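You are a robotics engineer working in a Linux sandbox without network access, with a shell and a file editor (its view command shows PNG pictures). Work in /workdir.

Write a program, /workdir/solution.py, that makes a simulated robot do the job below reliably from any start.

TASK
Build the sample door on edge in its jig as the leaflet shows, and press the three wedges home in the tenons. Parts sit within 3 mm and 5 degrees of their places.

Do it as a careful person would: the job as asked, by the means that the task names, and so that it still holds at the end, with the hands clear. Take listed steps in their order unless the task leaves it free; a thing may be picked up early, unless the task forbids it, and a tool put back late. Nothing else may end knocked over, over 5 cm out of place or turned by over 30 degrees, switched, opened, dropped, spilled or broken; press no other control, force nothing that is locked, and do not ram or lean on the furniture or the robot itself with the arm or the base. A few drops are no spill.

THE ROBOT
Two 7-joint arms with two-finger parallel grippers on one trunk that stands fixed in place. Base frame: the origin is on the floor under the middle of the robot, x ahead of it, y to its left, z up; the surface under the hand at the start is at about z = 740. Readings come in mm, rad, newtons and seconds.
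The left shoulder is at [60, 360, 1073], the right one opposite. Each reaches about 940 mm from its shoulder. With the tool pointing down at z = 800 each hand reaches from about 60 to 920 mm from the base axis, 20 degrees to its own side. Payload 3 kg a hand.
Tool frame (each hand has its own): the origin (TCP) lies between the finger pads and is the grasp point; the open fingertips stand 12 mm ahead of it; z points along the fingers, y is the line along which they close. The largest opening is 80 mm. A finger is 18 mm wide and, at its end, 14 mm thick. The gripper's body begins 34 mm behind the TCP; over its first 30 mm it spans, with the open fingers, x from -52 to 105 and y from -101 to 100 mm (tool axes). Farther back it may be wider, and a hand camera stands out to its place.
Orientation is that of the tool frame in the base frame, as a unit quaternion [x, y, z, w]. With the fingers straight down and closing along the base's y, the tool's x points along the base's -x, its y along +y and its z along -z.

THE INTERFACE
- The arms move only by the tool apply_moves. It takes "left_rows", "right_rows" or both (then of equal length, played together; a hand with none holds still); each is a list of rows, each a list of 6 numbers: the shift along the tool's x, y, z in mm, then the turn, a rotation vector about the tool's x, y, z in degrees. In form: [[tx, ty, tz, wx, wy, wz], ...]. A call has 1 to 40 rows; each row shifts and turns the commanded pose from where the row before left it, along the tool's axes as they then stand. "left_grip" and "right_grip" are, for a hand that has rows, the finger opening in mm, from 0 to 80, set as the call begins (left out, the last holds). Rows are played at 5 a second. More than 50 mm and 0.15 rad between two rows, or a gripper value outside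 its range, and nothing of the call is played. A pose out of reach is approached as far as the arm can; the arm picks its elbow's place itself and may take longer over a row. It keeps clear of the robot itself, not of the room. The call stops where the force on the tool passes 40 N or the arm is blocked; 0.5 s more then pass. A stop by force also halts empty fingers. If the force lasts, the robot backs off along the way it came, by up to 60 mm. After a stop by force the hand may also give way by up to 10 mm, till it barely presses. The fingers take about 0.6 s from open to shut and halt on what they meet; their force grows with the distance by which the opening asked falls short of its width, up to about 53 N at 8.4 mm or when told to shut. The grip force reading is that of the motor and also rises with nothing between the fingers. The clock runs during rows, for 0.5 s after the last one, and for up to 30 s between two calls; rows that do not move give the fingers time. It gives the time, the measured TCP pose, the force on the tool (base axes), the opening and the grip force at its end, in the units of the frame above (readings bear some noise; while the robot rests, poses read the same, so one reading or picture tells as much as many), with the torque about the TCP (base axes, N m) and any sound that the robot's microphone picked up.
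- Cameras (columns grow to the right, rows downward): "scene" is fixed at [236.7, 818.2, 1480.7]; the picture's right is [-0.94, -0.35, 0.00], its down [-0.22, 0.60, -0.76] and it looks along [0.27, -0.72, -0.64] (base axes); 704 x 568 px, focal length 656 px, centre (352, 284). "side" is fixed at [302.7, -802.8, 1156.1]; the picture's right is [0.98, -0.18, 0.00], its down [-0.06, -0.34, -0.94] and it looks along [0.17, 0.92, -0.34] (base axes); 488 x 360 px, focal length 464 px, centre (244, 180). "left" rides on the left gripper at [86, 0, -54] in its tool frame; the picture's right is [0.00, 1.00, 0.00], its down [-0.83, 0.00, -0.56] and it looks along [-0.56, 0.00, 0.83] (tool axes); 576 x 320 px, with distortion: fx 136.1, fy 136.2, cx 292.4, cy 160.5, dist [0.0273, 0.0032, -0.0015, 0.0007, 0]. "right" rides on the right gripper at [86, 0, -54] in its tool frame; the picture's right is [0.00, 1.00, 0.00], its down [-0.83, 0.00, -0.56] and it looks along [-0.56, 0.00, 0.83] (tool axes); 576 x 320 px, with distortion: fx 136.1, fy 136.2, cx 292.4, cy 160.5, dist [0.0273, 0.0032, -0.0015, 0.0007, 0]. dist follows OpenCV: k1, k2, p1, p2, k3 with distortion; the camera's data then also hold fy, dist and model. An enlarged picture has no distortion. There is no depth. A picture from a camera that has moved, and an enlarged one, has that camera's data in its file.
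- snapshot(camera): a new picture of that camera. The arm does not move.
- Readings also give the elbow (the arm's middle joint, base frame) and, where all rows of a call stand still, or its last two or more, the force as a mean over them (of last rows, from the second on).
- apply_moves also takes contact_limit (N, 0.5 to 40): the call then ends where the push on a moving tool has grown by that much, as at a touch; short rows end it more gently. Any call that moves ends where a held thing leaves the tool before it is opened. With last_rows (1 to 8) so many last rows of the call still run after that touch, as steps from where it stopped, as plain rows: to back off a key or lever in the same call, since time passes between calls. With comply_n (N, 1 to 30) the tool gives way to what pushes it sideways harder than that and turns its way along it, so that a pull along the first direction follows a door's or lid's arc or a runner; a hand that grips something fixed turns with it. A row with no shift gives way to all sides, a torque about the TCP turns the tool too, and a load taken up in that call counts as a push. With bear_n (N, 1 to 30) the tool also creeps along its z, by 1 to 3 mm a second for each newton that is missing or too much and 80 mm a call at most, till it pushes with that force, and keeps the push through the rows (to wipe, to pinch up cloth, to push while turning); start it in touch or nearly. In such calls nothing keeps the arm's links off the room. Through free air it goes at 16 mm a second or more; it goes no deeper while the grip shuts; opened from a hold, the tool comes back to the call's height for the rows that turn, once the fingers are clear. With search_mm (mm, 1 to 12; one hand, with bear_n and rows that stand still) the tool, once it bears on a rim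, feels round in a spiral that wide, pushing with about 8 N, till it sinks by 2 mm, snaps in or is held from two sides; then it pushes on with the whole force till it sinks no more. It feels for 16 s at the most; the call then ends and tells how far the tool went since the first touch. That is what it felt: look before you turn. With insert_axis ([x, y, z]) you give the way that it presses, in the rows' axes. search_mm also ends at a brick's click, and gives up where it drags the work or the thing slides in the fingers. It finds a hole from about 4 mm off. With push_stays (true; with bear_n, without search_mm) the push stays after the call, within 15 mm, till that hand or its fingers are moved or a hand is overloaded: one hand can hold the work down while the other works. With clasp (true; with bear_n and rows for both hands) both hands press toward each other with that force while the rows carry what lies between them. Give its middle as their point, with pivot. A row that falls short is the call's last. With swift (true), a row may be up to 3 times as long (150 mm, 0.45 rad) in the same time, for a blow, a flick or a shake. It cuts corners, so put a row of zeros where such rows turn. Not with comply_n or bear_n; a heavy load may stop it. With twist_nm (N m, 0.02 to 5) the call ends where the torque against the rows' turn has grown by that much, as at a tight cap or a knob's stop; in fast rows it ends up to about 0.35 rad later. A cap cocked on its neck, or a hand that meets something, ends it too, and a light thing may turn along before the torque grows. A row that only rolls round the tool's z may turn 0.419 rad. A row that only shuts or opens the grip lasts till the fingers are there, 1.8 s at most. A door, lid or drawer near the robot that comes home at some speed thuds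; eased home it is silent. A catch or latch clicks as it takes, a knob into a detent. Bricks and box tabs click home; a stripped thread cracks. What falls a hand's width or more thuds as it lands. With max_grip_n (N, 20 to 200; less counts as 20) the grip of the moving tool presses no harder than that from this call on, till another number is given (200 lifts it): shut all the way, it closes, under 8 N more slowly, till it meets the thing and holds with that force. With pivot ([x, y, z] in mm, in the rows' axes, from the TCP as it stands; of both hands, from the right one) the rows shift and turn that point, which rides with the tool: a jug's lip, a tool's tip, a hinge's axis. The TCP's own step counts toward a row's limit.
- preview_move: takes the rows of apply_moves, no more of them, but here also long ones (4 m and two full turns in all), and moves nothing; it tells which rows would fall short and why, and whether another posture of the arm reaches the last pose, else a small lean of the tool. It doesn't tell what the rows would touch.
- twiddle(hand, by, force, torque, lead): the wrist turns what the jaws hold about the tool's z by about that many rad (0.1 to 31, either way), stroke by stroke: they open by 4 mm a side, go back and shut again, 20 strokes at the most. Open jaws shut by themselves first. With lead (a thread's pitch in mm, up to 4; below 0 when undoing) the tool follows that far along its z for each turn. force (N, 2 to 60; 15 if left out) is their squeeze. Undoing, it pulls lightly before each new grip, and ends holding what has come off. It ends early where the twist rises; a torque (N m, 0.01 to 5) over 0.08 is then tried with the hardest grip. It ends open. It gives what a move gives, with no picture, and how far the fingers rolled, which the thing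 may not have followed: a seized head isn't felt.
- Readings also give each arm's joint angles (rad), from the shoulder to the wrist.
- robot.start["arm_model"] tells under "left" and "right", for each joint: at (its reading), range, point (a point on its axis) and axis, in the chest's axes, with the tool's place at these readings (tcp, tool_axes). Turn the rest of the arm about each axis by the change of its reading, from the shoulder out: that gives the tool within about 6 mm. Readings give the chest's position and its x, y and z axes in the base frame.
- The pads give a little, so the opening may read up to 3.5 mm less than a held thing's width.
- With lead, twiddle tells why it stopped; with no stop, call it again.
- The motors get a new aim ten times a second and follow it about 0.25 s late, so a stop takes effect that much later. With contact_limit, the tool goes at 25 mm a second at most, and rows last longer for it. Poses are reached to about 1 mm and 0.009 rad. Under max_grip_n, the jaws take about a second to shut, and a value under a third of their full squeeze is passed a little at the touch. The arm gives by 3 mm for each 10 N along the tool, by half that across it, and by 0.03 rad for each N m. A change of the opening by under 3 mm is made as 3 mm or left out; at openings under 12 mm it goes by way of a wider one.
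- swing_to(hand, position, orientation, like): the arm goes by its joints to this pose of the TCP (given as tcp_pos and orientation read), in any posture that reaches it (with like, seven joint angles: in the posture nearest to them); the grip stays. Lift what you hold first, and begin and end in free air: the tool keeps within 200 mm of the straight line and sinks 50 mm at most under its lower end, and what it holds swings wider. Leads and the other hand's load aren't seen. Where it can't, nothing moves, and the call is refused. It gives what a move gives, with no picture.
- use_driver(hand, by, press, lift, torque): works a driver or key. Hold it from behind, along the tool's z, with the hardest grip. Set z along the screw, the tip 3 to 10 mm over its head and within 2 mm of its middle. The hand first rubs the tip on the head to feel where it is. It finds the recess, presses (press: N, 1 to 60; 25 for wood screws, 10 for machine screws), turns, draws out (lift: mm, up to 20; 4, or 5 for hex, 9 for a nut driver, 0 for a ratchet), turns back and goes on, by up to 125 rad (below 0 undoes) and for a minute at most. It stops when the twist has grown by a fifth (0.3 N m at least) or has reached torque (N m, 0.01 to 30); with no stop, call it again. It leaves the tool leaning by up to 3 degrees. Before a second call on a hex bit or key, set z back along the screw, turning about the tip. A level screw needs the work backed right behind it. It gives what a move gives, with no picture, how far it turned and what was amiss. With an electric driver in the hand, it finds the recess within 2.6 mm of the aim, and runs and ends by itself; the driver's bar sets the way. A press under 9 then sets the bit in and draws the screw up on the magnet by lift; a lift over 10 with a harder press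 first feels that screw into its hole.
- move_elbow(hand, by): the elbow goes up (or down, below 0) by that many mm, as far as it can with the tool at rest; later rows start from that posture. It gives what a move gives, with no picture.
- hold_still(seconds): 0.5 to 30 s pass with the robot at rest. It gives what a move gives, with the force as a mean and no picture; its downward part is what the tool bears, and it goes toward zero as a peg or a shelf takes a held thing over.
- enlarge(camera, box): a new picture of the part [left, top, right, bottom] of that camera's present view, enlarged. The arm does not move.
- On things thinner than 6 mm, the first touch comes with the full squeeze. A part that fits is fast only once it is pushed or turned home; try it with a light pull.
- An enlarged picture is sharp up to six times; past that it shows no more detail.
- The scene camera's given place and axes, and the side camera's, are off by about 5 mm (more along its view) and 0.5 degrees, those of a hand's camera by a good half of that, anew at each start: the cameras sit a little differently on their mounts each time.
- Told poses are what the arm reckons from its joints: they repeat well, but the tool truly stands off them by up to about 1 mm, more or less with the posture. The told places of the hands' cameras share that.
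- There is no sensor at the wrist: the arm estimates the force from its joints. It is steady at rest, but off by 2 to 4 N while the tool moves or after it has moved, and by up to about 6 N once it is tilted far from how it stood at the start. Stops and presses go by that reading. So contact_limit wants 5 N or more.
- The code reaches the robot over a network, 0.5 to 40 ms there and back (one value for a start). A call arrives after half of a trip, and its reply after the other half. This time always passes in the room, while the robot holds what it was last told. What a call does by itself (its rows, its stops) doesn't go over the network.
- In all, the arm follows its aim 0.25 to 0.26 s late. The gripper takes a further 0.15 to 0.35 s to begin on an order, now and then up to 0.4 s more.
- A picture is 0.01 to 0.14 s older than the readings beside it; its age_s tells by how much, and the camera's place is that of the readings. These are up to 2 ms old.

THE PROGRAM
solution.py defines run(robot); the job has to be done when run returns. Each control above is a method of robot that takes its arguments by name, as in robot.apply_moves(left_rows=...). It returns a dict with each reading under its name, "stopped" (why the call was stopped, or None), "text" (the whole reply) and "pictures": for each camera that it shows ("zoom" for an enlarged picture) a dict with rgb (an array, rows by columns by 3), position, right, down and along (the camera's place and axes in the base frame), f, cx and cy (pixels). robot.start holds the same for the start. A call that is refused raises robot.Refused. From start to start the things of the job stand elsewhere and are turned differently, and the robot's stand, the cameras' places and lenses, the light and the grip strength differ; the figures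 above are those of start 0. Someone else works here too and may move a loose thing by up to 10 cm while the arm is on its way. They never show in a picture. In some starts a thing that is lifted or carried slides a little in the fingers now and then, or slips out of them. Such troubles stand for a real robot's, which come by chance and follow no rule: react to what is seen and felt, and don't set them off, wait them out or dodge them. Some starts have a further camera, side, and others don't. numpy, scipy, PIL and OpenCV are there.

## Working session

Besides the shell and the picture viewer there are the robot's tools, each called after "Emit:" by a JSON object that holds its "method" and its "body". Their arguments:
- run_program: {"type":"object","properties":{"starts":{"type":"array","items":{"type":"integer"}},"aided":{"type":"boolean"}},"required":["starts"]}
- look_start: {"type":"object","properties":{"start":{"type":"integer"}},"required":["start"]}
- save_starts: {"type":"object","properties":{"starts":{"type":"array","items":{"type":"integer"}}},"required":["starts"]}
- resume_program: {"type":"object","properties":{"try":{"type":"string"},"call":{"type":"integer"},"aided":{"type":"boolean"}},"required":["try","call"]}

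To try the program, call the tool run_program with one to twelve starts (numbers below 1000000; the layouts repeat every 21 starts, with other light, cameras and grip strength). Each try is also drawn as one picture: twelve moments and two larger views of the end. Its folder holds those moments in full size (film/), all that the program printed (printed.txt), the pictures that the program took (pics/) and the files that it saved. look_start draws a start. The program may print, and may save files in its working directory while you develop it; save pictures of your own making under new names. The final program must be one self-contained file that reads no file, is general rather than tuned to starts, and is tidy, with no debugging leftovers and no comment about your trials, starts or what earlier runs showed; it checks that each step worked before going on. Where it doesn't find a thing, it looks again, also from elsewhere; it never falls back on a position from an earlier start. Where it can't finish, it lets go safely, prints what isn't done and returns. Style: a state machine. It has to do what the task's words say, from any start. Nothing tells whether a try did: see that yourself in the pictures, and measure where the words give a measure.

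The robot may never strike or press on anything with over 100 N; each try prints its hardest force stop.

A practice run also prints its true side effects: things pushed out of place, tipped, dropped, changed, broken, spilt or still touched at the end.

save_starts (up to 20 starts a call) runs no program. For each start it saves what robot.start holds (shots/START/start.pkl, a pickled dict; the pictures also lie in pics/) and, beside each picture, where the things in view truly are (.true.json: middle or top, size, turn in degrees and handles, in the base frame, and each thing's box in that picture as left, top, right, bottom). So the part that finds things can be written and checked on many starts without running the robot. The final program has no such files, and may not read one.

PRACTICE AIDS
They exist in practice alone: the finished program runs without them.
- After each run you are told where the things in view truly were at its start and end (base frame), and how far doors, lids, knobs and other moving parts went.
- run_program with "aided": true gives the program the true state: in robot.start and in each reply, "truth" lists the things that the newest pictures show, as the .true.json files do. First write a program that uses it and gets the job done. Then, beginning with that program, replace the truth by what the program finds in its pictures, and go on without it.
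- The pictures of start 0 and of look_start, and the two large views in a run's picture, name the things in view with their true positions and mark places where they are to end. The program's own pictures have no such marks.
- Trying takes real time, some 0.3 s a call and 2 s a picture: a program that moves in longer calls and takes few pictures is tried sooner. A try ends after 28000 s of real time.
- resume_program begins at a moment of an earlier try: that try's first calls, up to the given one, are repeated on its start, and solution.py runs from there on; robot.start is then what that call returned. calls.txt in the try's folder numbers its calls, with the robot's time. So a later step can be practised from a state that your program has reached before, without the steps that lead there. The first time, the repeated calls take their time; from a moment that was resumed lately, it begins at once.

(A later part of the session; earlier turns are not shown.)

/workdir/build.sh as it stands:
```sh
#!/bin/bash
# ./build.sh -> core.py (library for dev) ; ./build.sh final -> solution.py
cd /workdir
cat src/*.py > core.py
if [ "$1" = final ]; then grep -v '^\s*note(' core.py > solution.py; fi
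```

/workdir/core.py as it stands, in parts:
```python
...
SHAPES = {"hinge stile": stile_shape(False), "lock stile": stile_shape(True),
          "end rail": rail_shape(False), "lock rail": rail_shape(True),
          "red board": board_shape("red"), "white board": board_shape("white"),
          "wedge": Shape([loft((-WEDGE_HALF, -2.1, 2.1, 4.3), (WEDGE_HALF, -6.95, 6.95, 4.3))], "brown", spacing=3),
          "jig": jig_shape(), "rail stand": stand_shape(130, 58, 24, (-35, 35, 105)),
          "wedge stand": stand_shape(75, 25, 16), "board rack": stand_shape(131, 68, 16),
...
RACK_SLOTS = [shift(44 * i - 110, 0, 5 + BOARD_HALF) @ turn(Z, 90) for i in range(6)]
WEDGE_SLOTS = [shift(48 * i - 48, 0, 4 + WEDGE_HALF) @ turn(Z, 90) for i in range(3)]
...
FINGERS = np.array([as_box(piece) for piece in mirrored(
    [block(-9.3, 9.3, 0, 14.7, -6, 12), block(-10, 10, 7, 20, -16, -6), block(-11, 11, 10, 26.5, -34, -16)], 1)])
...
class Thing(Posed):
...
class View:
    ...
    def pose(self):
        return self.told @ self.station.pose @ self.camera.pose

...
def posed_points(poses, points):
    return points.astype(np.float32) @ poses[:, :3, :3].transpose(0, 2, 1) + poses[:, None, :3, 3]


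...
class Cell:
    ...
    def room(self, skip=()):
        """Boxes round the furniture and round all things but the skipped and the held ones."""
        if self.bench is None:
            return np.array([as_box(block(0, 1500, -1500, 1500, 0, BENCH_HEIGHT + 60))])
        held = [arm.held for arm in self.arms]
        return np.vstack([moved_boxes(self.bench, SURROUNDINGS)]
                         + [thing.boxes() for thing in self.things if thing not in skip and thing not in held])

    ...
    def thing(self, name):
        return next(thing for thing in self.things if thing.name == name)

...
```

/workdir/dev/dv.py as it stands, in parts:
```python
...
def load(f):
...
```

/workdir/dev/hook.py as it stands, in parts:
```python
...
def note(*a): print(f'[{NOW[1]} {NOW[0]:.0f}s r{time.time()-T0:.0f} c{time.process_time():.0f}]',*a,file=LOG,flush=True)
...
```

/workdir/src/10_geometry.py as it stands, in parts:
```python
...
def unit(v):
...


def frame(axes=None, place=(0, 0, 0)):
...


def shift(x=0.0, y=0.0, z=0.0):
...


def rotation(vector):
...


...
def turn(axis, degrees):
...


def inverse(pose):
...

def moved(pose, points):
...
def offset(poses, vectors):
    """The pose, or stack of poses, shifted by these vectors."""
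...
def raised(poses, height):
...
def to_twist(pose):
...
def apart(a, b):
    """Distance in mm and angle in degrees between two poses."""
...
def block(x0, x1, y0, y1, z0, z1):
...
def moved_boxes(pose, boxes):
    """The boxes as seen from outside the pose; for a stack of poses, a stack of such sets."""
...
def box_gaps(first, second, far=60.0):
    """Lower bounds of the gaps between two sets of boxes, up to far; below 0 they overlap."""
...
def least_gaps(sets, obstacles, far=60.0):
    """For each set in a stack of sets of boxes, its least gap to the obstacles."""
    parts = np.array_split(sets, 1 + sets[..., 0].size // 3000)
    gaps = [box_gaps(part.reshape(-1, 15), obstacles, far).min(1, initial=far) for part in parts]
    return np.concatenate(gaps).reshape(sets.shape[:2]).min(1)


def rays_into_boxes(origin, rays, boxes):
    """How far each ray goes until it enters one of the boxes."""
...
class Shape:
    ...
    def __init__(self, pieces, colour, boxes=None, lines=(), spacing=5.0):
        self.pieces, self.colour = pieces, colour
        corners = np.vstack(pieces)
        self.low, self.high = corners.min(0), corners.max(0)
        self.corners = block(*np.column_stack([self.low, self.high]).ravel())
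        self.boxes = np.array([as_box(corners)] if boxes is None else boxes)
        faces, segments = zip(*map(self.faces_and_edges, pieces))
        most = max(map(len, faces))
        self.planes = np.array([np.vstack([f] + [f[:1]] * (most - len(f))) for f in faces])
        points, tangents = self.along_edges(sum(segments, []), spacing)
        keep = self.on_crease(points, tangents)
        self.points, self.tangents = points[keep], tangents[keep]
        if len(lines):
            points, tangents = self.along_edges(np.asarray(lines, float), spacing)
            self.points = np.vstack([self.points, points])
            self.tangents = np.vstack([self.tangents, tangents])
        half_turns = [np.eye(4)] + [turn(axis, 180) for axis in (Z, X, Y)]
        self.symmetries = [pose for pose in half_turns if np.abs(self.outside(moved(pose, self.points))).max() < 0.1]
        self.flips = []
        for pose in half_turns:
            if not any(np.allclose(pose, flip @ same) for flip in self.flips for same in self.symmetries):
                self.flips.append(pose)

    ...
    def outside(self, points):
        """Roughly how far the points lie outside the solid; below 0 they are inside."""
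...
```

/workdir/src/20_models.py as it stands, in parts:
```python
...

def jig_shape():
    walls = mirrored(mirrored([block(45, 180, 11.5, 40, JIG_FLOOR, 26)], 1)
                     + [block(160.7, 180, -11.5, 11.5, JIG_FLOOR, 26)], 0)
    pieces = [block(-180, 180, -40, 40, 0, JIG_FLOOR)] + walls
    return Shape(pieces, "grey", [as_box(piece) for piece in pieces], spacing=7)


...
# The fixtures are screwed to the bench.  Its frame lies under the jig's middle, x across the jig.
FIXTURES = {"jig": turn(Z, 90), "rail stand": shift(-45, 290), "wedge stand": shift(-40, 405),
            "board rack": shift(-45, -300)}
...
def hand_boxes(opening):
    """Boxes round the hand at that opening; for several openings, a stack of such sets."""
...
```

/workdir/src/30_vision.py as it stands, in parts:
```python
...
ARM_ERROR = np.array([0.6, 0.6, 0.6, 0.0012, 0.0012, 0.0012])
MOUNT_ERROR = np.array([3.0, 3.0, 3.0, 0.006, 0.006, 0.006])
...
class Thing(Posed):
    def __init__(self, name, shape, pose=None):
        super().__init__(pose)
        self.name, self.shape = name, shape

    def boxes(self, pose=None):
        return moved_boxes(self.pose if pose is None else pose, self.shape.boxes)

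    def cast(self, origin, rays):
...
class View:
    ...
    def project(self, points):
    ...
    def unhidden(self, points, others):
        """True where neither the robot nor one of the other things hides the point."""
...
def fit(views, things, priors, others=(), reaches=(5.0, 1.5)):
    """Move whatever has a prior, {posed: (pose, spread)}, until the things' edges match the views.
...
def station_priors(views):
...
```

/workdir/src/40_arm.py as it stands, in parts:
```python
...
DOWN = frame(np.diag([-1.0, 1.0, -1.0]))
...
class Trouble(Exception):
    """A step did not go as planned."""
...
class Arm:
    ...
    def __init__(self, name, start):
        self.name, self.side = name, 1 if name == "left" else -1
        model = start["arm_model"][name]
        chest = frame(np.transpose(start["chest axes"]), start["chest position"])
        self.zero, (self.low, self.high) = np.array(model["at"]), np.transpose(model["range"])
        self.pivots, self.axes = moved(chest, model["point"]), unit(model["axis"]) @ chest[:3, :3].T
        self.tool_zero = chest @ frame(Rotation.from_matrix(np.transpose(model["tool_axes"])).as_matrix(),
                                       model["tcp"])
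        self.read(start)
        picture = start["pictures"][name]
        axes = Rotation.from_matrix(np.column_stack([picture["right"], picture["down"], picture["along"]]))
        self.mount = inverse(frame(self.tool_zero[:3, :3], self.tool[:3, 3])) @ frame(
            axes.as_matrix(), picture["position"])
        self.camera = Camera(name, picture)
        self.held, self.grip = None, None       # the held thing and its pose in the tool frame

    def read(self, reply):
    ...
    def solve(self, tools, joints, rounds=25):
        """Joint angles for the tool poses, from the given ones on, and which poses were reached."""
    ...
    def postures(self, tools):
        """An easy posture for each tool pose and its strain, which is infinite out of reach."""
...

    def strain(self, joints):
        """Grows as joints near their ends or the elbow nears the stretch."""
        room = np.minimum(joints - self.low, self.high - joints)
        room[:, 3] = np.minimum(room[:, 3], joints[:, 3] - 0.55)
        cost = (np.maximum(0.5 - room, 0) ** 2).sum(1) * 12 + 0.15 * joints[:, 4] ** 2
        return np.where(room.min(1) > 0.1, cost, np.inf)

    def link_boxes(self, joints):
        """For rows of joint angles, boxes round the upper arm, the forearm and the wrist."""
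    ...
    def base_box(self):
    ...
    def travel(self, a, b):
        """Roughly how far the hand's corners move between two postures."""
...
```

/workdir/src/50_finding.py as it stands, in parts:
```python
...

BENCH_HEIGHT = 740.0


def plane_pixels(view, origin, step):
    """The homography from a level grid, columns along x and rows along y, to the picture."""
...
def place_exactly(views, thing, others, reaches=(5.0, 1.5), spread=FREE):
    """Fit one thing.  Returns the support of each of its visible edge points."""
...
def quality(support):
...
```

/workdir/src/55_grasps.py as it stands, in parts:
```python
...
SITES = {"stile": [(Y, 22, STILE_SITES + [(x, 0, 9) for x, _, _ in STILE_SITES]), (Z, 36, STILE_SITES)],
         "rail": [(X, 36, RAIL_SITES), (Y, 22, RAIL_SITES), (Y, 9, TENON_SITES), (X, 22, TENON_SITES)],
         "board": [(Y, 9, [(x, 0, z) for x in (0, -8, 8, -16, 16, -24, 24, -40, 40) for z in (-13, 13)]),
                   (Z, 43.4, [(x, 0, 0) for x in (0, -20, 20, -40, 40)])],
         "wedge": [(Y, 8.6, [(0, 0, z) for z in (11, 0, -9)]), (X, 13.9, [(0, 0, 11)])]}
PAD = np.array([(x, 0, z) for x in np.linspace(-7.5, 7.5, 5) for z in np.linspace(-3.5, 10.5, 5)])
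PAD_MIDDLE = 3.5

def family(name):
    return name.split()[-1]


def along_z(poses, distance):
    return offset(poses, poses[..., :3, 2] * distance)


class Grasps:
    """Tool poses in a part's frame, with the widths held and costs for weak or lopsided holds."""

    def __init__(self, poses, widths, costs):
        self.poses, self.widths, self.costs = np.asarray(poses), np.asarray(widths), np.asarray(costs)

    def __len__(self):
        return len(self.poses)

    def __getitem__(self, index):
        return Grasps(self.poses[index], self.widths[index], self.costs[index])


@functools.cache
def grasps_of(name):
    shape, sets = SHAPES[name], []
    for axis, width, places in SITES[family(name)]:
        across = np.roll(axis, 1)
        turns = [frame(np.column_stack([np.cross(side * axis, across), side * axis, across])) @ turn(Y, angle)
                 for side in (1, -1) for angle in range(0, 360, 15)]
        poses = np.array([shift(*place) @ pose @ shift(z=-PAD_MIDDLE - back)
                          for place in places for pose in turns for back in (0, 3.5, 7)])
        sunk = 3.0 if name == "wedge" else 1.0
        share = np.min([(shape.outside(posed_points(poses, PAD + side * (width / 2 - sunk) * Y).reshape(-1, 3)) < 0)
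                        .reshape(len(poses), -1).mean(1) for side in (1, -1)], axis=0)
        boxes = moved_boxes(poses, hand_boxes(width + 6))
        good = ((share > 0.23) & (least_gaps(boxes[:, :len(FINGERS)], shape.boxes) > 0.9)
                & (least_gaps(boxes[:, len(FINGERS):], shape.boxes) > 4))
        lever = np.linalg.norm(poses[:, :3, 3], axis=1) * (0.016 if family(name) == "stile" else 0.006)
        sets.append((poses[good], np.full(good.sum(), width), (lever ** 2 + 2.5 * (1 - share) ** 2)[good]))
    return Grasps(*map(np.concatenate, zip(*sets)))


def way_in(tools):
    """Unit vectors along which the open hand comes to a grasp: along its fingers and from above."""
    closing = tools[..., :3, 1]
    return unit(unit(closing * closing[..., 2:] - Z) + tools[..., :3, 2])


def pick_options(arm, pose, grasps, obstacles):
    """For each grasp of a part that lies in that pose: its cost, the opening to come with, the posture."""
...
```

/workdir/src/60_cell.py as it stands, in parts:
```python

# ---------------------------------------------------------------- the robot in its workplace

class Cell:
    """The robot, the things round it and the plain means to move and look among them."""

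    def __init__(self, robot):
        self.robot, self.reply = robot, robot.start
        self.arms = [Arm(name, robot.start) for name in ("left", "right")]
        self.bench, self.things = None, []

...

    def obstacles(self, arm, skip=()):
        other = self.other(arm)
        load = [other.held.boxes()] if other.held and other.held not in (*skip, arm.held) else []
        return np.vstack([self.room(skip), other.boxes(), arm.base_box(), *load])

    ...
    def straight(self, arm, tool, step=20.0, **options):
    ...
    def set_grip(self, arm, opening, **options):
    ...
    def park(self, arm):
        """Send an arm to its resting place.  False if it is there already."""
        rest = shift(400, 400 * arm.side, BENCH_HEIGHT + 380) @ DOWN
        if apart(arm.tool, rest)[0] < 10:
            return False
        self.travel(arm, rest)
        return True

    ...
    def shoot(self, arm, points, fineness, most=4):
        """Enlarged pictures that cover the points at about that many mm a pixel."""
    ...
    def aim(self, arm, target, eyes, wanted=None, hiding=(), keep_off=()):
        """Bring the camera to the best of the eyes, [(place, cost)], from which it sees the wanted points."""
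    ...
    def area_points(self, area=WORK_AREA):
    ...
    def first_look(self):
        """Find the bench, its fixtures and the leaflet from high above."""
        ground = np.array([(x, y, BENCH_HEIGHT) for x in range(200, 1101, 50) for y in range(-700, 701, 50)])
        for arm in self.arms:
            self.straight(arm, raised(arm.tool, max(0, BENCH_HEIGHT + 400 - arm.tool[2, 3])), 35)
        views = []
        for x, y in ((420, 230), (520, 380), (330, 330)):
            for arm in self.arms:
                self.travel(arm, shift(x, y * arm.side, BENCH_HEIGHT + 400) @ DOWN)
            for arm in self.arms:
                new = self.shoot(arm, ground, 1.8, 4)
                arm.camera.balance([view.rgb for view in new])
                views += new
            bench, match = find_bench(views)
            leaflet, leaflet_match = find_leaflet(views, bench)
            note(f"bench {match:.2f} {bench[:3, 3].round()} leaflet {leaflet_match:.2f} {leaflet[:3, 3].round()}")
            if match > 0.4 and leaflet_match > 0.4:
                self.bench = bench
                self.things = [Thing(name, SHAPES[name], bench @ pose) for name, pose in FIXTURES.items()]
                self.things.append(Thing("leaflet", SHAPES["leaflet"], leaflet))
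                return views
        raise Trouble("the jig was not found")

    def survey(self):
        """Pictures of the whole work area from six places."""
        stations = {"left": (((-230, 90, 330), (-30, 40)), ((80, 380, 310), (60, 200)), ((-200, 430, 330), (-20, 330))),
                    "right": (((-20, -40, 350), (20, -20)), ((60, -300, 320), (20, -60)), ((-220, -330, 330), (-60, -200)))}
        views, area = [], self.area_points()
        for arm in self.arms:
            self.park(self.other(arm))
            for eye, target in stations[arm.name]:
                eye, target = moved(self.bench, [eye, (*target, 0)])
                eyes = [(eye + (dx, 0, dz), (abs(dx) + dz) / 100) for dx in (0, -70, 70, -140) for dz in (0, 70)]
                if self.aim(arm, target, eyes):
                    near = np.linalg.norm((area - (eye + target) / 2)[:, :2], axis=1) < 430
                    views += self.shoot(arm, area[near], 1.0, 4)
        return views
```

View /workdir/pics/m0.png

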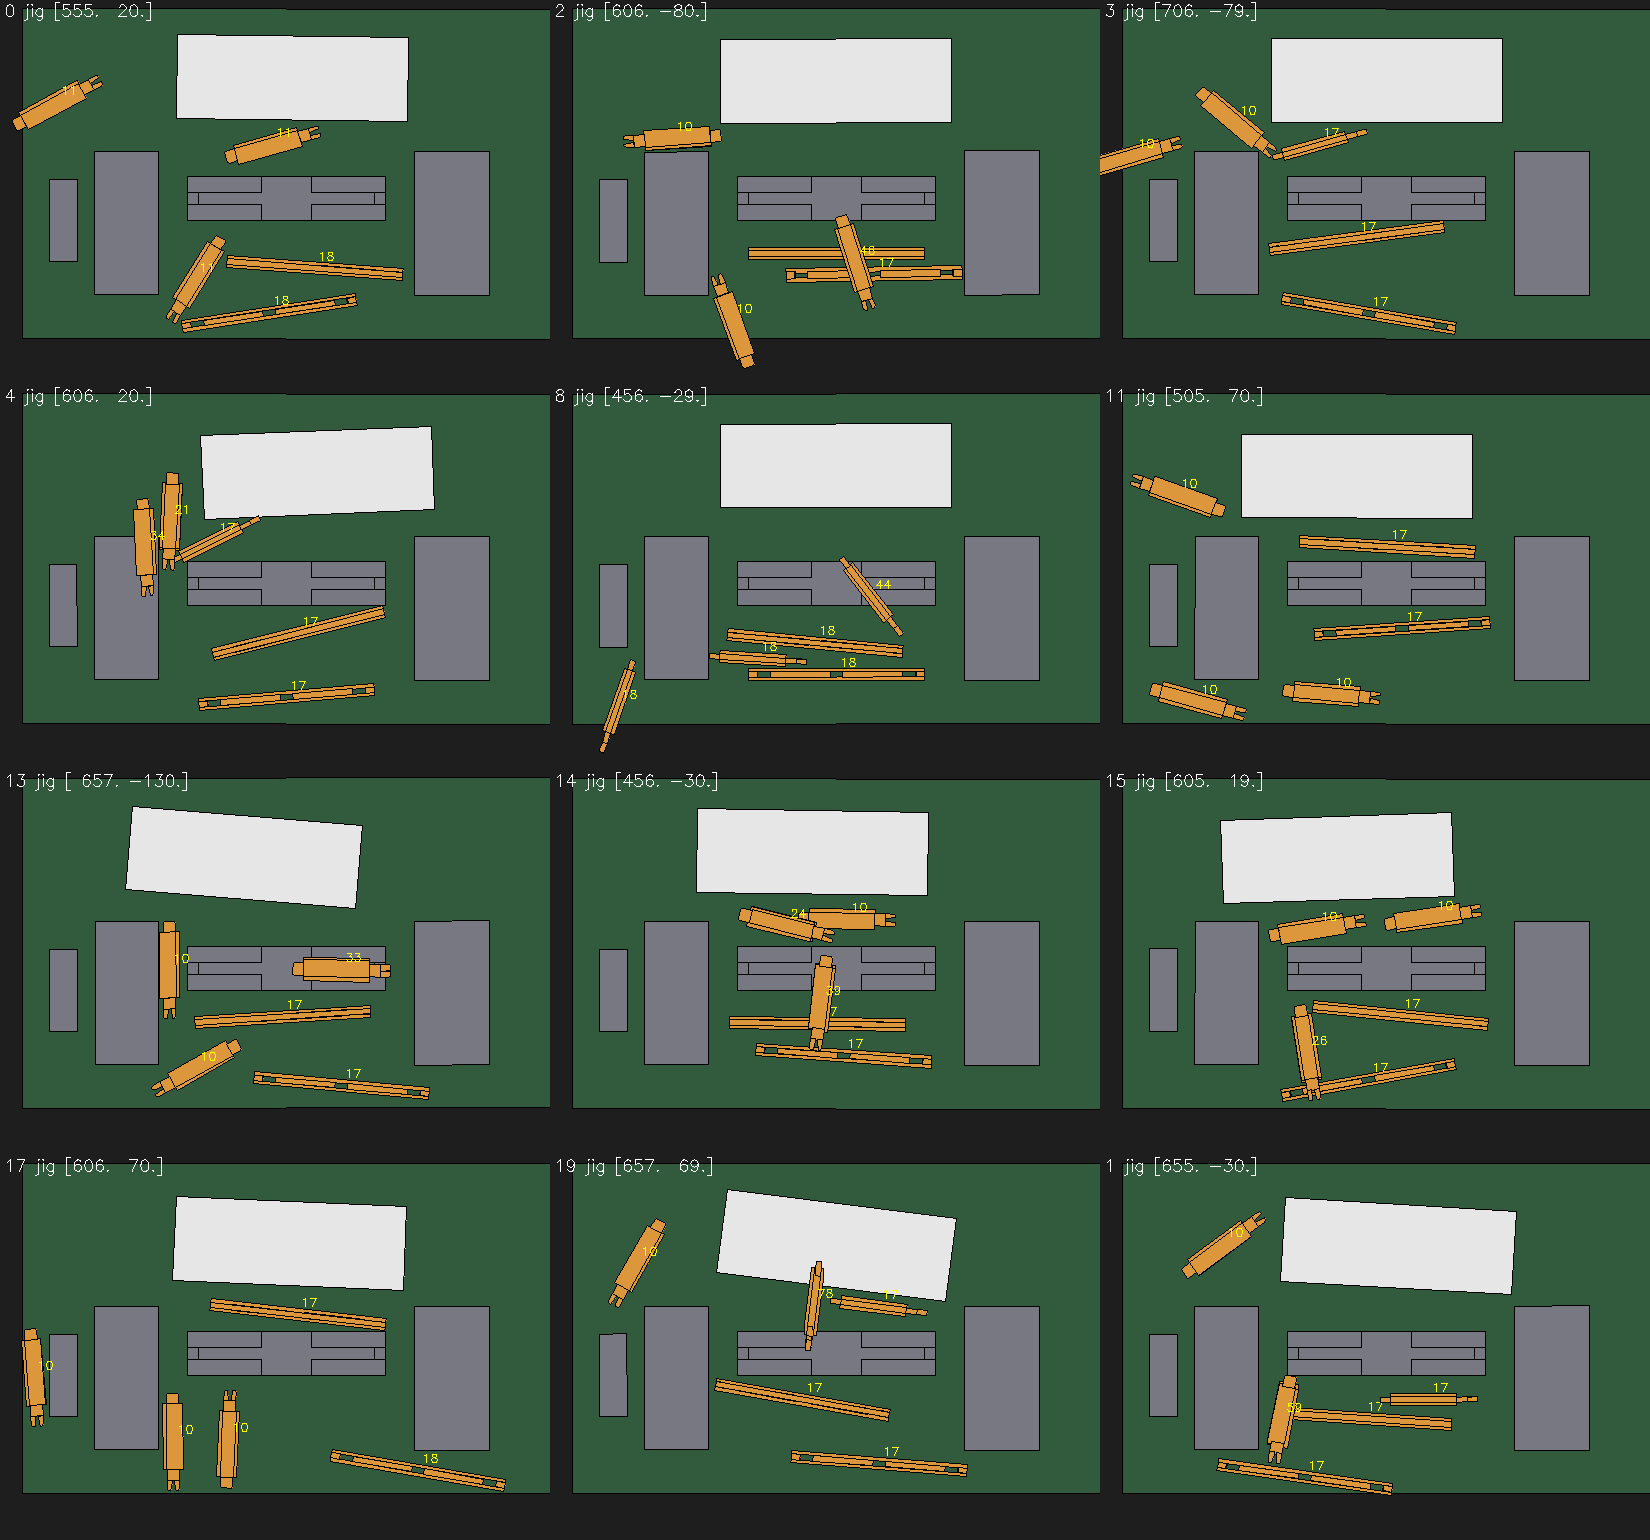

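```bash
cd /workdir
python3 - <<'EOF'
s=open('/workdir/src/55_grasps.py').read()
s=s[:s.index('class Grasps')]+'''class Grasps:
    """Tool poses in a part's frame before and after the fingers shut, widths, and costs for weak holds.

    The two poses differ where the hand comes rolled, so that the fingers turn the part to lie flat on them.
    """

    def __init__(self, poses, holds, widths, costs):
        self.poses, self.holds, self.widths, self.costs = poses, holds, widths, costs

    def __getitem__(self, index):
        return Grasps(self.poses[index], self.holds[index], self.widths[index], self.costs[index])


def pad_shares(shape, poses, axis, width):
    """How much of the worse pad lies on the part."""
    points, closing = posed_points(poses, PAD), poses[:, None, :3, 1]
    shares = []
    for side in (1, -1):
        way = (side * width / 2 - points @ axis) / (closing @ axis)
        inside = shape.outside((points + way[..., None] * closing).reshape(-1, 3)) < 0
        shares.append(inside.reshape(len(poses), -1).mean(1))
    return np.min(shares, axis=0)


@functools.cache
def grasps_of(name, rolls=(0,)):
    shape, sets = SHAPES[name], []
    for (axis, width, places), roll in itertools.product(SITES[family(name)], rolls):
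        across = np.roll(axis, 1)
        turns = np.array([frame(np.column_stack([np.cross(side * axis, across), side * axis, across])) @ turn(Y, angle)
                          @ shift(z=-PAD_MIDDLE - back) for side in (1, -1) for angle in range(0, 360, 15)
                          for back in ((0, 3.5, 7) if roll == 0 else (0, 2, 4, 6, 8))])
        holds, poses = (np.vstack([shift(*place) @ turn(shape.length_axis, angle) @ turns for place in places])
                        for angle in (0, roll))
        share = pad_shares(shape, poses, axis, width - (6.0 if name == "wedge" else 2.0))
        boxes = moved_boxes(holds, hand_boxes(width + 6))
        good = ((share > 0.23) & (least_gaps(boxes[:, :len(FINGERS)], shape.boxes) > 0.9)
                & (least_gaps(boxes[:, len(FINGERS):], shape.boxes) > 4))
        lever = np.linalg.norm(holds[:, :3, 3], axis=1) * (0.016 if family(name) == "stile" else 0.006)
        costs = lever ** 2 + 2.5 * (1 - share) ** 2 + abs(roll) / 10
        sets.append((poses[good], holds[good], np.full(good.sum(), width + 0.3 * abs(roll)), costs[good]))
    return Grasps(*map(np.concatenate, zip(*sets)))


def way_in(tools):
    """Unit vectors along which the open hand comes to a grasp: along its fingers and from above."""
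    closing = tools[..., :3, 1]
    return unit(unit(closing * closing[..., 2:] - Z) + tools[..., :3, 2])


def free_grasps(pose, grasps, obstacles):
    """For each grasp of a part that lies in that pose: its cost, infinite if blocked, and the opening to come with."""
    tools = pose @ grasps.poses
    costs, openings = np.full(len(tools), np.inf), np.zeros(len(tools))
    left = np.flatnonzero(tools[:, 2, 2] < -0.1)
    for play, need, cost in ((13, 4, 0), (7, 3, 0.5), (3.5, 1.5, 1.5), (1.2, 0.4, 4)):
        opening = np.minimum(grasps.widths[left] + 2 * play, 80)
        boxes = moved_boxes(tools[left], hand_boxes(opening))
        body = least_gaps(boxes[:, len(FINGERS):], obstacles, 15)
        fingers = least_gaps(boxes[:, :len(FINGERS)], obstacles, 5)
        free = (body > 3) & (fingers > min(need, 1.5))
        for back in (15, 35, 60):
            before = offset(tools[left[free]], -back * way_in(tools[left[free]]))
            free[free] = least_gaps(moved_boxes(before, hand_boxes(opening[free])), obstacles, 5) > need
        costs[left[free]] = (cost + 0.1 * (15 - body) + 0.1 * (5 - fingers))[free]
        openings[left[free]] = opening[free]
        left = left[~free & (body > 3)]
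    return costs + grasps.costs + 1.5 * (1 + tools[:, 2, 2]), openings
'''
open('/workdir/src/55_grasps.py','w').write(s)
s=open('/workdir/src/10_geometry.py').read()
s=s.replace('''        self.corners = block(*np''','''        self.length_axis = np.eye(3)[(self.high - self.low).argmax()]
        self.corners = block(*np''')
s=s.replace('''    return np.concatenate(gaps).reshape(sets.shape[:2]).min(1)''','''    return np.concatenate(gaps).reshape(sets.shape[:2]).min(1, initial=far)''')
s=s.replace("def along_z","def along_z")
open('/workdir/src/10_geometry.py','w').write(s)
s=open('/workdir/src/40_arm.py').read()
s=s.replace('''    def strain(self, joints):''','''    def reach_costs(self, tools, costs, obstacles):
        """The costs with the strain of each pose added; infinite out of reach or where a link is blocked."""
        costs, free = np.array(costs, float), np.flatnonzero(np.isfinite(costs))
        if len(free):
            joints, strain = self.postures(tools[free])
            costs[free] += np.where(least_gaps(self.link_boxes(joints)[:, 1:], obstacles) > 5, strain, np.inf)
        return costs

    def strain(self, joints):''')
open('/workdir/src/40_arm.py','w').write(s)
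EOF
./build.sh; cat > dev/t9.py <<'EOF'
exec(open('dev/dv.py').read())
sys.path.insert(0,'.'); from core import *
for n in map(int,sys.argv[1:]):
    d=pickle.load(open(f'data/d{n}.pkl','rb')); c=d['cell']
    for t in c.things: t.shape=SHAPES[t.name]
    c.things+=[Thing('red board',SHAPES['red board'],c.thing('board rack').pose@p) for p in RACK_SLOTS]+[Thing('wedge',SHAPES['wedge'],c.thing('wedge stand').pose@p) for p in WEDGE_SLOTS]
    print(n,end=': '); t0=time.time()
    for th in c.things[5:10]:
        for rolls in ((0,),(-18,-12,-6,6,12,18)):
            g=grasps_of(th.name,rolls); out=[]; ob=c.room([th])
            c0,op=free_grasps(th.pose,g,ob); best=np.inf
            for arm in c.arms:
                co=arm.reach_costs(th.pose@g.poses,c0,np.vstack([ob,arm.base_box()]))
                i=co.argmin(); tl=th.pose@g.poses[i]; best=min(best,co[i])
                out.append('%s%.1f/%d/%d/%d'%(arm.name[0],co[i],np.degrees(np.arccos(-tl[2,2])),op[i]-g.widths[i],round(apart(g.poses[i],g.holds[i])[1])) if np.isfinite(co[i]) else '-')
            if best<2: break
        if len(rolls)>1: print(th.name,th.pose[:2,3].round(),*out,end=' | ')
    print(round(time.time()-t0,1))
EOF
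export OMP_NUM_THREADS=1 OPENBLAS_NUM_THREADS=1; (python3 dev/t9.py 0 1 2 3 4 8 11 > /tmp/a.txt &  python3 dev/t9.py 12 13 14 15 17 19 > /tmp/b.txt; wait); cat /tmp/a.txt /tmp/b.txt
```

```text
0: end rail [653.  45.] - - | 2.4
1: 0.7
2: hinge stile [506. -81.] l3.9/16/25/6 r4.0/5/25/6 | lock stile [ 469. -149.] l4.0/0/25/6 r4.0/15/25/6 | end rail [715. 218.] - - | 5.5
3: end rail [804.  42.] l2.9/11/14/12 - | end rail [844. 194.] l3.7/16/26/6 - | 1.2
4: lock rail [686. 150.] l6.1/16/2/6 r6.7/12/2/12 | lock rail [719. 231.] - - | 2.0
8: end rail [318. 113.] l6.7/30/2/6 r5.2/5/2/6 | 0.9
11: hinge stile [572.  69.] l2.5/12/26/12 r2.5/12/26/12 | 1.2
12: 1.3
13: end rail [653.  83.] - - | end rail [ 654. -230.] l5.2/37/26/12 r2.5/20/26/12 | 2.1
14: end rail [546. -49.] - - | 0.8
15: end rail [679. 145.] - - | 0.9
17: hinge stile [676.  49.] l2.4/12/26/12 r2.4/12/26/12 | end rail [562. 529.] l3.0/17/26/18 - | 2.9
19: end rail [741.  -7.] - - | 0.9
```

```bash
cd /workdir && python3 - <<'EOF'
s=open('/workdir/src/60_cell.py').read()
s=s.replace('''    def obstacles(self, arm, skip=()):''','''    def room_for(self, arm, skip=()):
        """What the arm has to keep clear of once the other one rests."""
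        other = self.other(arm)
        return np.vstack([self.room(skip), other.boxes(other.rest, other.rest_joints), arm.base_box()])

    def obstacles(self, arm, skip=()):''')
s=s.replace('''        rest = shift(400, 400 * arm.side, BENCH_HEIGHT + 380) @ DOWN
        if apart(arm.tool, rest)[0] < 10:
            return False
        self.travel(arm, rest)
''','''        if apart(arm.tool, arm.rest)[0] < 10:
            return False
        self.travel(arm, arm.rest)
''')
s=s.replace('''        ground = np.array([(x, y, BENCH_HEIGHT) for x in range(200, 1101, 50) for y in range(-700, 701, 50)])''','''        ground = np.array([(x, y, BENCH_HEIGHT) for x in range(250, 1151, 50) for y in range(-650, 651, 50)])''')
s=s.replace("self.travel(arm, shift(x, y * arm.side, BENCH_HEIGHT + 400) @ DOWN)","self.travel(arm, shift(x, y * arm.side, BENCH_HEIGHT + 400) @ turn(Y, -15) @ DOWN)")
s=s.replace("for x, y in ((420, 230), (520, 380), (330, 330)):","for x, y in ((470, 230), (560, 380), (380, 330)):")
s=s.replace("if match > 0.4 and leaflet_match > 0.4:","if match > 0.4 and leaflet_match > 0.7:")
s=s[:s.index('    def survey(self)')]+'''    def survey(self, stations):
        """Pictures of the whole work area from each arm's stations, given as eye and target on the bench."""
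        views, area = [], self.area_points()
        for arm in self.arms:
            self.park(self.other(arm))
            for eye, target in stations[arm.name]:
                eye, target = moved(self.bench, [eye, (*target, 0)])
                eyes = [(eye + (dx, 0, dz), (abs(dx) + dz) / 100) for dx in (0, -70, 70, -140) for dz in (0, 70)]
                if self.aim(arm, target, eyes):
                    near = np.linalg.norm((area - (eye + target) / 2)[:, :2], axis=1) < 430
                    views += self.shoot(arm, area[near], 1.0, 4)
        return views

    def calibrate(self, views):
        """Fit the fixtures, the leaflet and the cameras' mounts to the views."""
        priors = {thing: (thing.pose, np.array([6, 6, 2, 0.002, 0.002, 0.02])) for thing in self.things}
        priors.update({arm.camera: (np.eye(4), MOUNT_ERROR) for arm in self.arms})
        fit(views, self.things, {**priors, **station_priors(views)}, (), (9.0, 4.0, 1.5))
        self.bench = self.thing("jig").pose @ inverse(FIXTURES["jig"])

    def close_look(self, arm, things, middle, radius, fineness=0.3, most=3):
        """Pictures of as much of the things as lies within the radius of the middle."""
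        points = np.vstack([moved(thing.pose, thing.shape.points) for thing in things])
        return self.shoot(arm, points[np.linalg.norm(points - middle, axis=1) < radius], fineness, most)

    def arm_error(self, views, references):
        """Maps true poses to the poses that the arm tells where it took the views."""
        view = views[0]
        fit(views, references, {view.station: (np.eye(4), 2 * ARM_ERROR)}, self.things, (4.0, 2.0, 1.0))
        error = view.told @ view.camera.pose @ inverse(view.pose)
        view.station.pose = np.eye(4)
        return error
'''
s=s.replace('''# ---------------------------------------------------------------- the robot in its workplace

''','''# ---------------------------------------------------------------- the robot in its workplace

STATIONS = ({"left": (((-230, 90, 330), (-30, 40)), ((80, 380, 310), (60, 200)), ((-200, 430, 330), (-20, 330))),
             "right": (((-20, -40, 350), (20, -20)), ((60, -300, 320), (20, -60)), ((-220, -330, 330), (-60, -200)))},
            {"left": (((90, 100, 340), (60, 0)), ((-60, 280, 330), (0, 300)), ((160, 450, 340), (150, 330))),
             "right": (((-250, -120, 330), (-80, 0)), ((110, -150, 350), (70, -60)), ((-40, -430, 330), (0, -300)))})


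''')
open('/workdir/src/60_cell.py','w').write(s)
s=open('/workdir/src/40_arm.py').read()
s=s.replace('''        self.held, self.grip = None, None ''','''        self.rest = shift(300, 450 * self.side, BENCH_HEIGHT + 390) @ DOWN
        self.rest_joints = self.postures(self.rest)[0]
        self.held, self.grip = None, None ''')
open('/workdir/src/40_arm.py','w').write(s)
s=open('/workdir/src/50_finding.py').read()
s=s.replace('''BENCH_HEIGHT = 740.0


''','')
open('/workdir/src/50_finding.py','w').write(s)
s=open('/workdir/src/20_models.py').read()
s=s.replace('''FIXTURES = {''','''BENCH_HEIGHT = 740.0
FIXTURES = {''')
open('/workdir/src/20_models.py','w').write(s)
EOF
cat > src/70_hands.py <<'EOF'

# ---------------------------------------------------------------- taking, passing on and setting down

ROLLS = (-18, -12, -6, 6, 12, 18)
STAND_OFF = 60.0
IN_HAND = np.array([4.0, 1.5, 4.0, 0.02, 0.1, 0.02])


class Lost(Trouble):
    """A thing is not where it was thought to be."""


class Pick:
    """A way for one arm to take one thing."""

    def __init__(self, cost, arm, thing, grasp, opening):
        self.cost, self.arm, self.thing, self.grasp, self.opening = cost, arm, thing, grasp, opening


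class Hands(Cell):
    def pick_costs(self, arm, thing, grasps, extra=()):
        obstacles = np.vstack([self.room_for(arm, [thing]), *extra])
        costs, openings = free_grasps(thing.pose, grasps, obstacles)
        return arm.reach_costs(thing.pose @ grasps.poses, costs, obstacles), openings

    def plan_pick(self, thing, onward=None, extra=()):
        """The best way to take the thing, or None.  onward(arm, grasps) gives the cost of what follows."""
        best = None
        for rolls in ((0,), ROLLS):
            grasps = grasps_of(thing.name, rolls)
            for arm in self.arms:
                costs, openings = self.pick_costs(arm, thing, grasps, extra)
                free = np.flatnonzero(np.isfinite(costs))
                if len(free):
                    totals = costs[free] + (onward(arm, grasps[free]) if onward else 0)
                    totals += 2 * thing.failures.get(arm.name, 0) * np.random.default_rng(0).random(len(free))
                    i = free[totals.argmin()]
                    if best is None or totals.min() < best[0]:
                        best = totals.min(), Pick(costs[i], arm, thing, grasps[i], openings[i])
            if best and best[1].cost < 2.5:
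                break
        return best and best[1]

    def covered(self, thing, others):
        """True if one of the others lies on the thing."""
        others = [other.boxes() for other in others if other is not thing]
        lifted = moved_boxes(raised(np.tile(thing.pose, (3, 1, 1)), (4, 10, 20)), thing.shape.boxes)
        return bool(others) and least_gaps(lifted, np.vstack(others)).min() < -1.5

    def confirm(self, arm, thing):
        """Look at the thing from close by and put its pose right."""
        near = [other for other in self.things if other is not thing and other.loose
                and box_gaps(other.boxes(), thing.boxes(), 90).min() < 90]
        views = self.close_look(arm, [thing] + near, arm.tool[:3, 3] + 60 * arm.tool[:3, 2], 190, 0.45)
        spread = np.array([3, 3, 3, 0.03, 0.03, 0.03])
        trials = [Thing(thing.name, thing.shape, pose) for pose in (thing.pose, levelled(thing.pose))]
        others = [other for other in self.things if other is not thing]
        value, best = max((quality(place_exactly(views, trial, others, (6.0, 3.0, 1.2), spread)), i)
                          for i, trial in enumerate(trials))
        note(f"confirm {thing.name} q {value:.2f} moved {np.round(apart(thing.pose, trials[best].pose), 1)}", views=views, things=[trials[best]] + near)
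        if value < 0.4:
            raise Lost(f"the {thing.name} is not where it was")
        thing.pose = trials[best].pose
        for other in near:
            support = place_exactly(views, Thing(other.name, other.shape, other.pose),
                                    [each for each in self.things if each is not other], (3.0, 1.5), spread / 2)
            if len(support) > 60 and support.mean() < 0.25:
                raise Lost(f"the {other.name} is not where it was")

    def close_on(self, arm, thing, tool, way, grasp):
        """Go in along the way, shut the fingers and check the width of what they hold."""
        start = arm.tool
        self.straight(arm, offset(tool, -22 * way))
        if self.straight(arm, tool, 8, contact_limit=8):
            self.straight(arm, start)
            raise Lost(f"the fingers met something beside the {thing.name}")
        self.set_grip(arm, 0)
        if not grasp.widths - 11 < arm.opening < grasp.widths + 2.5 or arm.opening < 3:
            self.set_grip(arm, min(80, max(arm.opening, grasp.widths) + 8))
            self.straight(arm, start)
            raise Lost(f"the fingers did not get the {thing.name}")
        grip = inverse(arm.tool) @ thing.pose @ grasp.poses @ inverse(grasp.holds)
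        arm.held, arm.grip = thing, offset(grip, (inverse(grasp.holds)[1, 3] - grip[1, 3]) * Y)

    def lift(self, arm, height=70.0):
        """Take the hand up, by the freest of a few straight ways."""
        obstacles, ways = self.obstacles(arm), [Z, -way_in(arm.tool)]
        ways += [unit(Z + 0.4 * rotation(angle * Z) @ X) for angle in np.arange(8) * np.pi / 4]

        def freedom(way):
            tools = np.array([offset(arm.tool, way * distance) for distance in (8, 20, 40, height)])
            if not arm.solve(tools[-1], arm.joints)[1][0]:
                return -np.inf
            return np.minimum(arm.gaps(tools, obstacles, None, arm.load()), 3).sum() + way[2]

        way, start = max(ways, key=freedom), arm.tool
        stopped = self.straight(arm, offset(start, 20 * way), 10, contact_limit=15)
        stopped = stopped or self.straight(arm, offset(start, height * way))
        if stopped:
            raise Lost(f"the {arm.name} hand was stopped as it rose: {stopped}")

    def take_up(self, pick):
        arm, thing = pick.arm, pick.thing
        self.park(self.other(arm))
        self.set_grip(arm, pick.opening)
        tool = thing.pose @ pick.grasp.poses
        self.travel(arm, offset(tool, -STAND_OFF * way_in(tool)))
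        self.confirm(arm, thing)
        tool = thing.pose @ pick.grasp.poses
        if arm.gaps(tool, self.obstacles(arm, [thing]))[0] < -0.3:
            return False
        thing.failures[arm.name] = thing.failures.get(arm.name, 0) + 1
        self.close_on(arm, thing, tool, way_in(tool), pick.grasp)
        self.lift(arm)
        self.measure_grip(arm)
        thing.failures = {}
        return True

    def measure_grip(self, arm, views=None):
        """Find how the held part lies in the fingers, also after it has slid."""
        thing = arm.held
        if arm.opening < 3:
            raise Lost(f"the {thing.name} has left the fingers")
        views = views or self.close_look(arm, [thing], arm.tool[:3, 3], 200)
        others = [other for other in self.things if other is not thing]
        spread = np.abs(np.kron(np.eye(2), arm.grip[:3, :3].T)) @ IN_HAND
        slides = [(0, 0, 0)] + sorted(itertools.product((-16, -8, 0, 8, 16), (0, 8), range(-30, 31, 6)),
                                      key=lambda slide: np.abs(slide).sum())[1:]
        best = (0.0, None)
        for x, z, angle in slides:
            trial = Thing(thing.name, thing.shape, arm.tool @ shift(x, 0, z) @ turn(Y, angle) @ arm.grip)
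            value = quality(place_exactly(views, trial, others, (5.0, 2.0, 1.0), spread))
            best = max(best, (value, trial.pose), key=lambda pair: pair[0])
            if best[0] > 0.55:
                break
        note(f"grip {thing.name} q {best[0]:.2f} after {(x, z, angle)} opening {arm.opening} change {to_twist(inverse(arm.tool) @ best[1] @ inverse(arm.grip)) * [1, 1, 1, 57, 57, 57] if best[0] else 0}", views=views, things=[Thing(thing.name, thing.shape, best[1] if best[0] else thing.pose)])
        if best[0] < 0.3:
            raise Trouble(f"the {thing.name} cannot be made out in the fingers")
        thing.pose, arm.grip = best[1], inverse(arm.tool) @ best[1]

    def let_go(self, arm, play=9.0):
        """Open the fingers as far as there is room and take the hand away."""
        thing, arm.held = arm.held, None
        openings = np.minimum(arm.opening + 2 * np.array([play, 6, 4]), 80)
        gaps = arm.gaps([arm.tool] * 3, self.obstacles(arm, [thing]), openings)
        self.set_grip(arm, openings[np.argmax(np.minimum(gaps, 1))])
        stopped = self.straight(arm, offset(arm.tool, -STAND_OFF * way_in(arm.tool)), 12)
        if stopped:
            raise Lost(f"the {arm.name} hand caught on its way back: {stopped}")

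    # -- from hand to hand

    def meet(self, holder, others, costs):
        """Bring the held part to where the free hand reaches one of these tool poses, given in the part's frame.

        Both hands go there; returns the index of the pose.
        """
        partner, chance, count = self.other(holder), np.random.default_rng(0), 30000
        parts = np.tile(np.eye(4), (count, 1, 1))
        parts[:, :3, :3] = Rotation.random(count, random_state=0).as_matrix()
        parts[:, :3, 3] = chance.uniform((-150, -200, 150), (0, 200, 360), (count, 3)) + (self.bench[0, 3], 0, BENCH_HEIGHT)
        parts[:len(others)] = holder.held.pose
        which = np.arange(count) % len(others)
        tools = {holder: parts @ inverse(holder.grip), partner: parts @ others[which]}
        total = costs[which] + (parts[:, 2, 3] - BENCH_HEIGHT) / 250
        guess = total.copy()
        for arm, tool in tools.items():
            wrist = tool[:, :3, 3] - 215 * tool[:, :3, 2]
            guess += (np.linalg.norm(tool[:, :3, 2] - unit((0.3, -0.6 * arm.side, -0.7)), axis=1) ** 2
                      + ((np.linalg.norm(wrist - arm.pivots[0], axis=1) - 520) / 170) ** 2)
        guess[:len(others)] = -1
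        kept, joints = np.argsort(guess)[:900], {}
        total = total[kept]
        for arm in self.arms:
            joints[arm], strain = arm.postures(tools[arm][kept])
            total += strain + 0.4 * np.abs(joints[arm] - arm.joints).max(1)
        room = np.vstack([self.room(), holder.base_box(), partner.base_box()])
        for k in np.argsort(total)[:min(250, np.isfinite(total).sum())]:
            i = kept[k]
            held = holder.boxes(tools[holder][i], joints[holder][k])
            links = partner.link_boxes(joints[partner][k])[0]
            if (holder.gaps(tools[holder][i], room, None, holder.load(), joints[holder][k])[0] > 45
                    and holder.gaps(along_z(tools[holder][i], -STAND_OFF), room)[0] > 20
                    and partner.gaps(tools[partner][i], room, None, None, joints[partner][k])[0] > 30
                    and box_gaps(links, held).min() > 25
                    and partner.gaps(tools[partner][i], held[-4:])[0] > 25):
                note(f"meet cost {total[k]:.1f} at {parts[i, :3, 3]} stay {i < len(others)}")
                if i >= len(others):
                    if holder.gaps(tools[holder][i], partner.boxes(), None, holder.load(), joints[holder][k])[0] < 30:
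                        self.park(partner)
                    self.travel(holder, tools[holder][i])
                self.travel(partner, holder.held.pose @ others[which[i]])
                return which[i]
        raise Trouble("the hands find no place to meet")

    @staticmethod
    def beside(hold, width, grasps):
        """The gap between a hand that holds a part and another that comes to each of the grasps."""
        holding = np.vstack([moved_boxes(along_z(hold, -back), hand_boxes(width + 18)) for back in (0, 30, 60)])
        return np.min([least_gaps(moved_boxes(along_z(grasps.holds, -back), hand_boxes(grasps.widths + 22)), holding, 25)
                       for back in (0, 30, 60)], axis=0)

    def pass_on(self, giver, grasps, costs):
        """Hand the held part to the other hand, which takes it with one of the cheapest of these grasps."""
        taker, thing = self.other(giver), giver.held
        best = np.argsort(costs)[:min(6, (costs < costs.min() + 1.5).sum())]
        self.set_grip(taker, min(80, grasps.widths[best].max() + 22))
        grasp = grasps[best[self.meet(giver, along_z(grasps.holds[best], -STAND_OFF), costs[best])]]
        self.set_grip(taker, min(80, grasp.widths + 22))
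        views = self.close_look(taker, [thing], thing.pose[:3, 3], 200, 0.4, 2)
        seen = Thing(thing.name, thing.shape, thing.pose)
        others = [other for other in self.things if other is not thing]
        value = quality(place_exactly(views, seen, others, (7.0, 3.0, 1.2), np.array([3, 3, 3, 0.02, 0.02, 0.02])))
        note(f"pass_on q {value:.2f} moved {np.round(apart(seen.pose, thing.pose), 1)}", views=views, things=[seen])
        if value < 0.35:
            self.measure_grip(giver)
            return
        tool = seen.pose @ grasp.holds
        self.close_on(taker, seen, tool, tool[:3, 2], grasp)
        taker.held, giver.held = thing, None
        self.set_grip(giver, min(80, giver.opening + 20))
        if self.straight(giver, along_z(giver.tool, -STAND_OFF - 20), 12):
            raise Trouble(f"the {giver.name} hand caught on the {thing.name}")
        self.park(giver)
        self.measure_grip(taker)

    def identify(self, holder):
        """Tell a held rail's kind, and which way its groove faces, from a look at each narrow side."""
        thing, looker, grooved = holder.held, self.other(holder), []
        hand = moved_boxes(inverse(holder.grip), hand_boxes(holder.opening))
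        for side in (1, -1):
            strip = np.array([(19 * side, 0, z) for z in range(-65, 50, 10)])
            poses, hidden = [], []
            for rise, aside, roll in itertools.product((-40, 0, 40), (-20, 0, 20), range(0, 360, 60)):
                pose = (shift(18 * side, 0, -10) @ turn(Z, aside + 90 * (1 - side)) @ turn(Y, rise - 90) @ turn(Z, roll)
                        @ shift(z=-190) @ shift(*-looker.mount[:3, 3]))
                eye = (pose @ looker.mount)[:3, 3]
                if least_gaps(moved_boxes(pose[None], hand_boxes(looker.opening)), hand)[0] > 30:
                    poses.append(pose)
                    hidden.append(np.isfinite(rays_into_boxes(eye, unit(strip - eye), hand)).mean())
            self.meet(holder, np.array(poses), 5 * np.array(hidden))
            views = self.close_look(looker, [thing], thing.pose[:3, 3], 200, 0.3, 1)
            grooved.append(groove_darkness(views, thing, side) > 0.25)
        if not any(grooved):
            raise Trouble("no groove is seen on the rail")
        thing.name = "lock rail" if all(grooved) else "end rail"
        thing.shape, thing.sure = SHAPES[thing.name], True
        if not grooved[0]:
            holder.grip = holder.grip @ turn(Z, 180)
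            thing.pose = holder.tool @ holder.grip
EOF
cat >> src/50_finding.py <<'EOF'


def levelled(pose):
    """The pose with its most upright axis set exactly upright, if it nearly is."""
    axis = pose[:3, np.abs(pose[2, :3]).argmax()]
    swing = np.cross(axis * np.sign(axis[2]), Z)
    return frame(rotation(swing) @ pose[:3, :3], pose[:3, 3]) if np.linalg.norm(swing) < 0.2 else pose


def groove_darkness(views, rail, side):
    """How much darker than its lips the middle of one narrow side of a rail looks, as a log ratio."""
    seen = Thing("lock rail", SHAPES["lock rail"], rail.pose)
    value = quality(place_exactly(views, seen, (), (6.0, 3.0, 1.2), np.array([3, 3, 3, 0.02, 0.02, 0.02])))
    ratios = []
    for view, z in itertools.product(views, range(-62, 45, 3)):
        points = moved(seen.pose, [(18 * side, y, z) for y in (-8, 8, -3.3, 0, 3.3)])
        pixels, depth = view.project(points)
        if view.holds(pixels, depth, 2).all() and view.unhidden(points, ()).all():
            light = np.log([cv2.getRectSubPix(view.rgb, (3, 3), tuple(pixel)).mean() + 3 for pixel in pixels])
            ratios.append(light[:2].min() - np.sort(light[2:])[:2].mean())
    note(f"groove side {side} q {value:.2f} n {len(ratios)} dark {np.percentile(ratios, (20, 50, 80)) if ratios else 0}", views=views, things=[seen])
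    if value < 0.3 or len(ratios) < 6:
        raise Trouble("the rail's side cannot be made out")
    return np.median(ratios)
EOF
python3 - <<'EOF'
s=open('/workdir/src/30_vision.py').read()
s=s.replace('''        self.name, self.shape = name, shape
''','''        self.name, self.shape = name, shape
        self.loose = False                      # a part that is not yet in the door
        self.sure = family(name) != "rail"      # its kind is beyond doubt
        self.failures = {}                      # failed grasps, by arm
''')
open('/workdir/src/30_vision.py','w').write(s)
s=open('/workdir/src/55_grasps.py').read()
s=s.replace('''def family(name):
    return name.split()[-1]


''','')
open('/workdir/src/55_grasps.py','w').write(s)
s=open('/workdir/src/20_models.py').read()
s=s.replace('''def jig_shape():''','''def family(name):
    return name.split()[-1]


def jig_shape():''')
open('/workdir/src/20_models.py','w').write(s)
EOF
```

```text
(no output)
```

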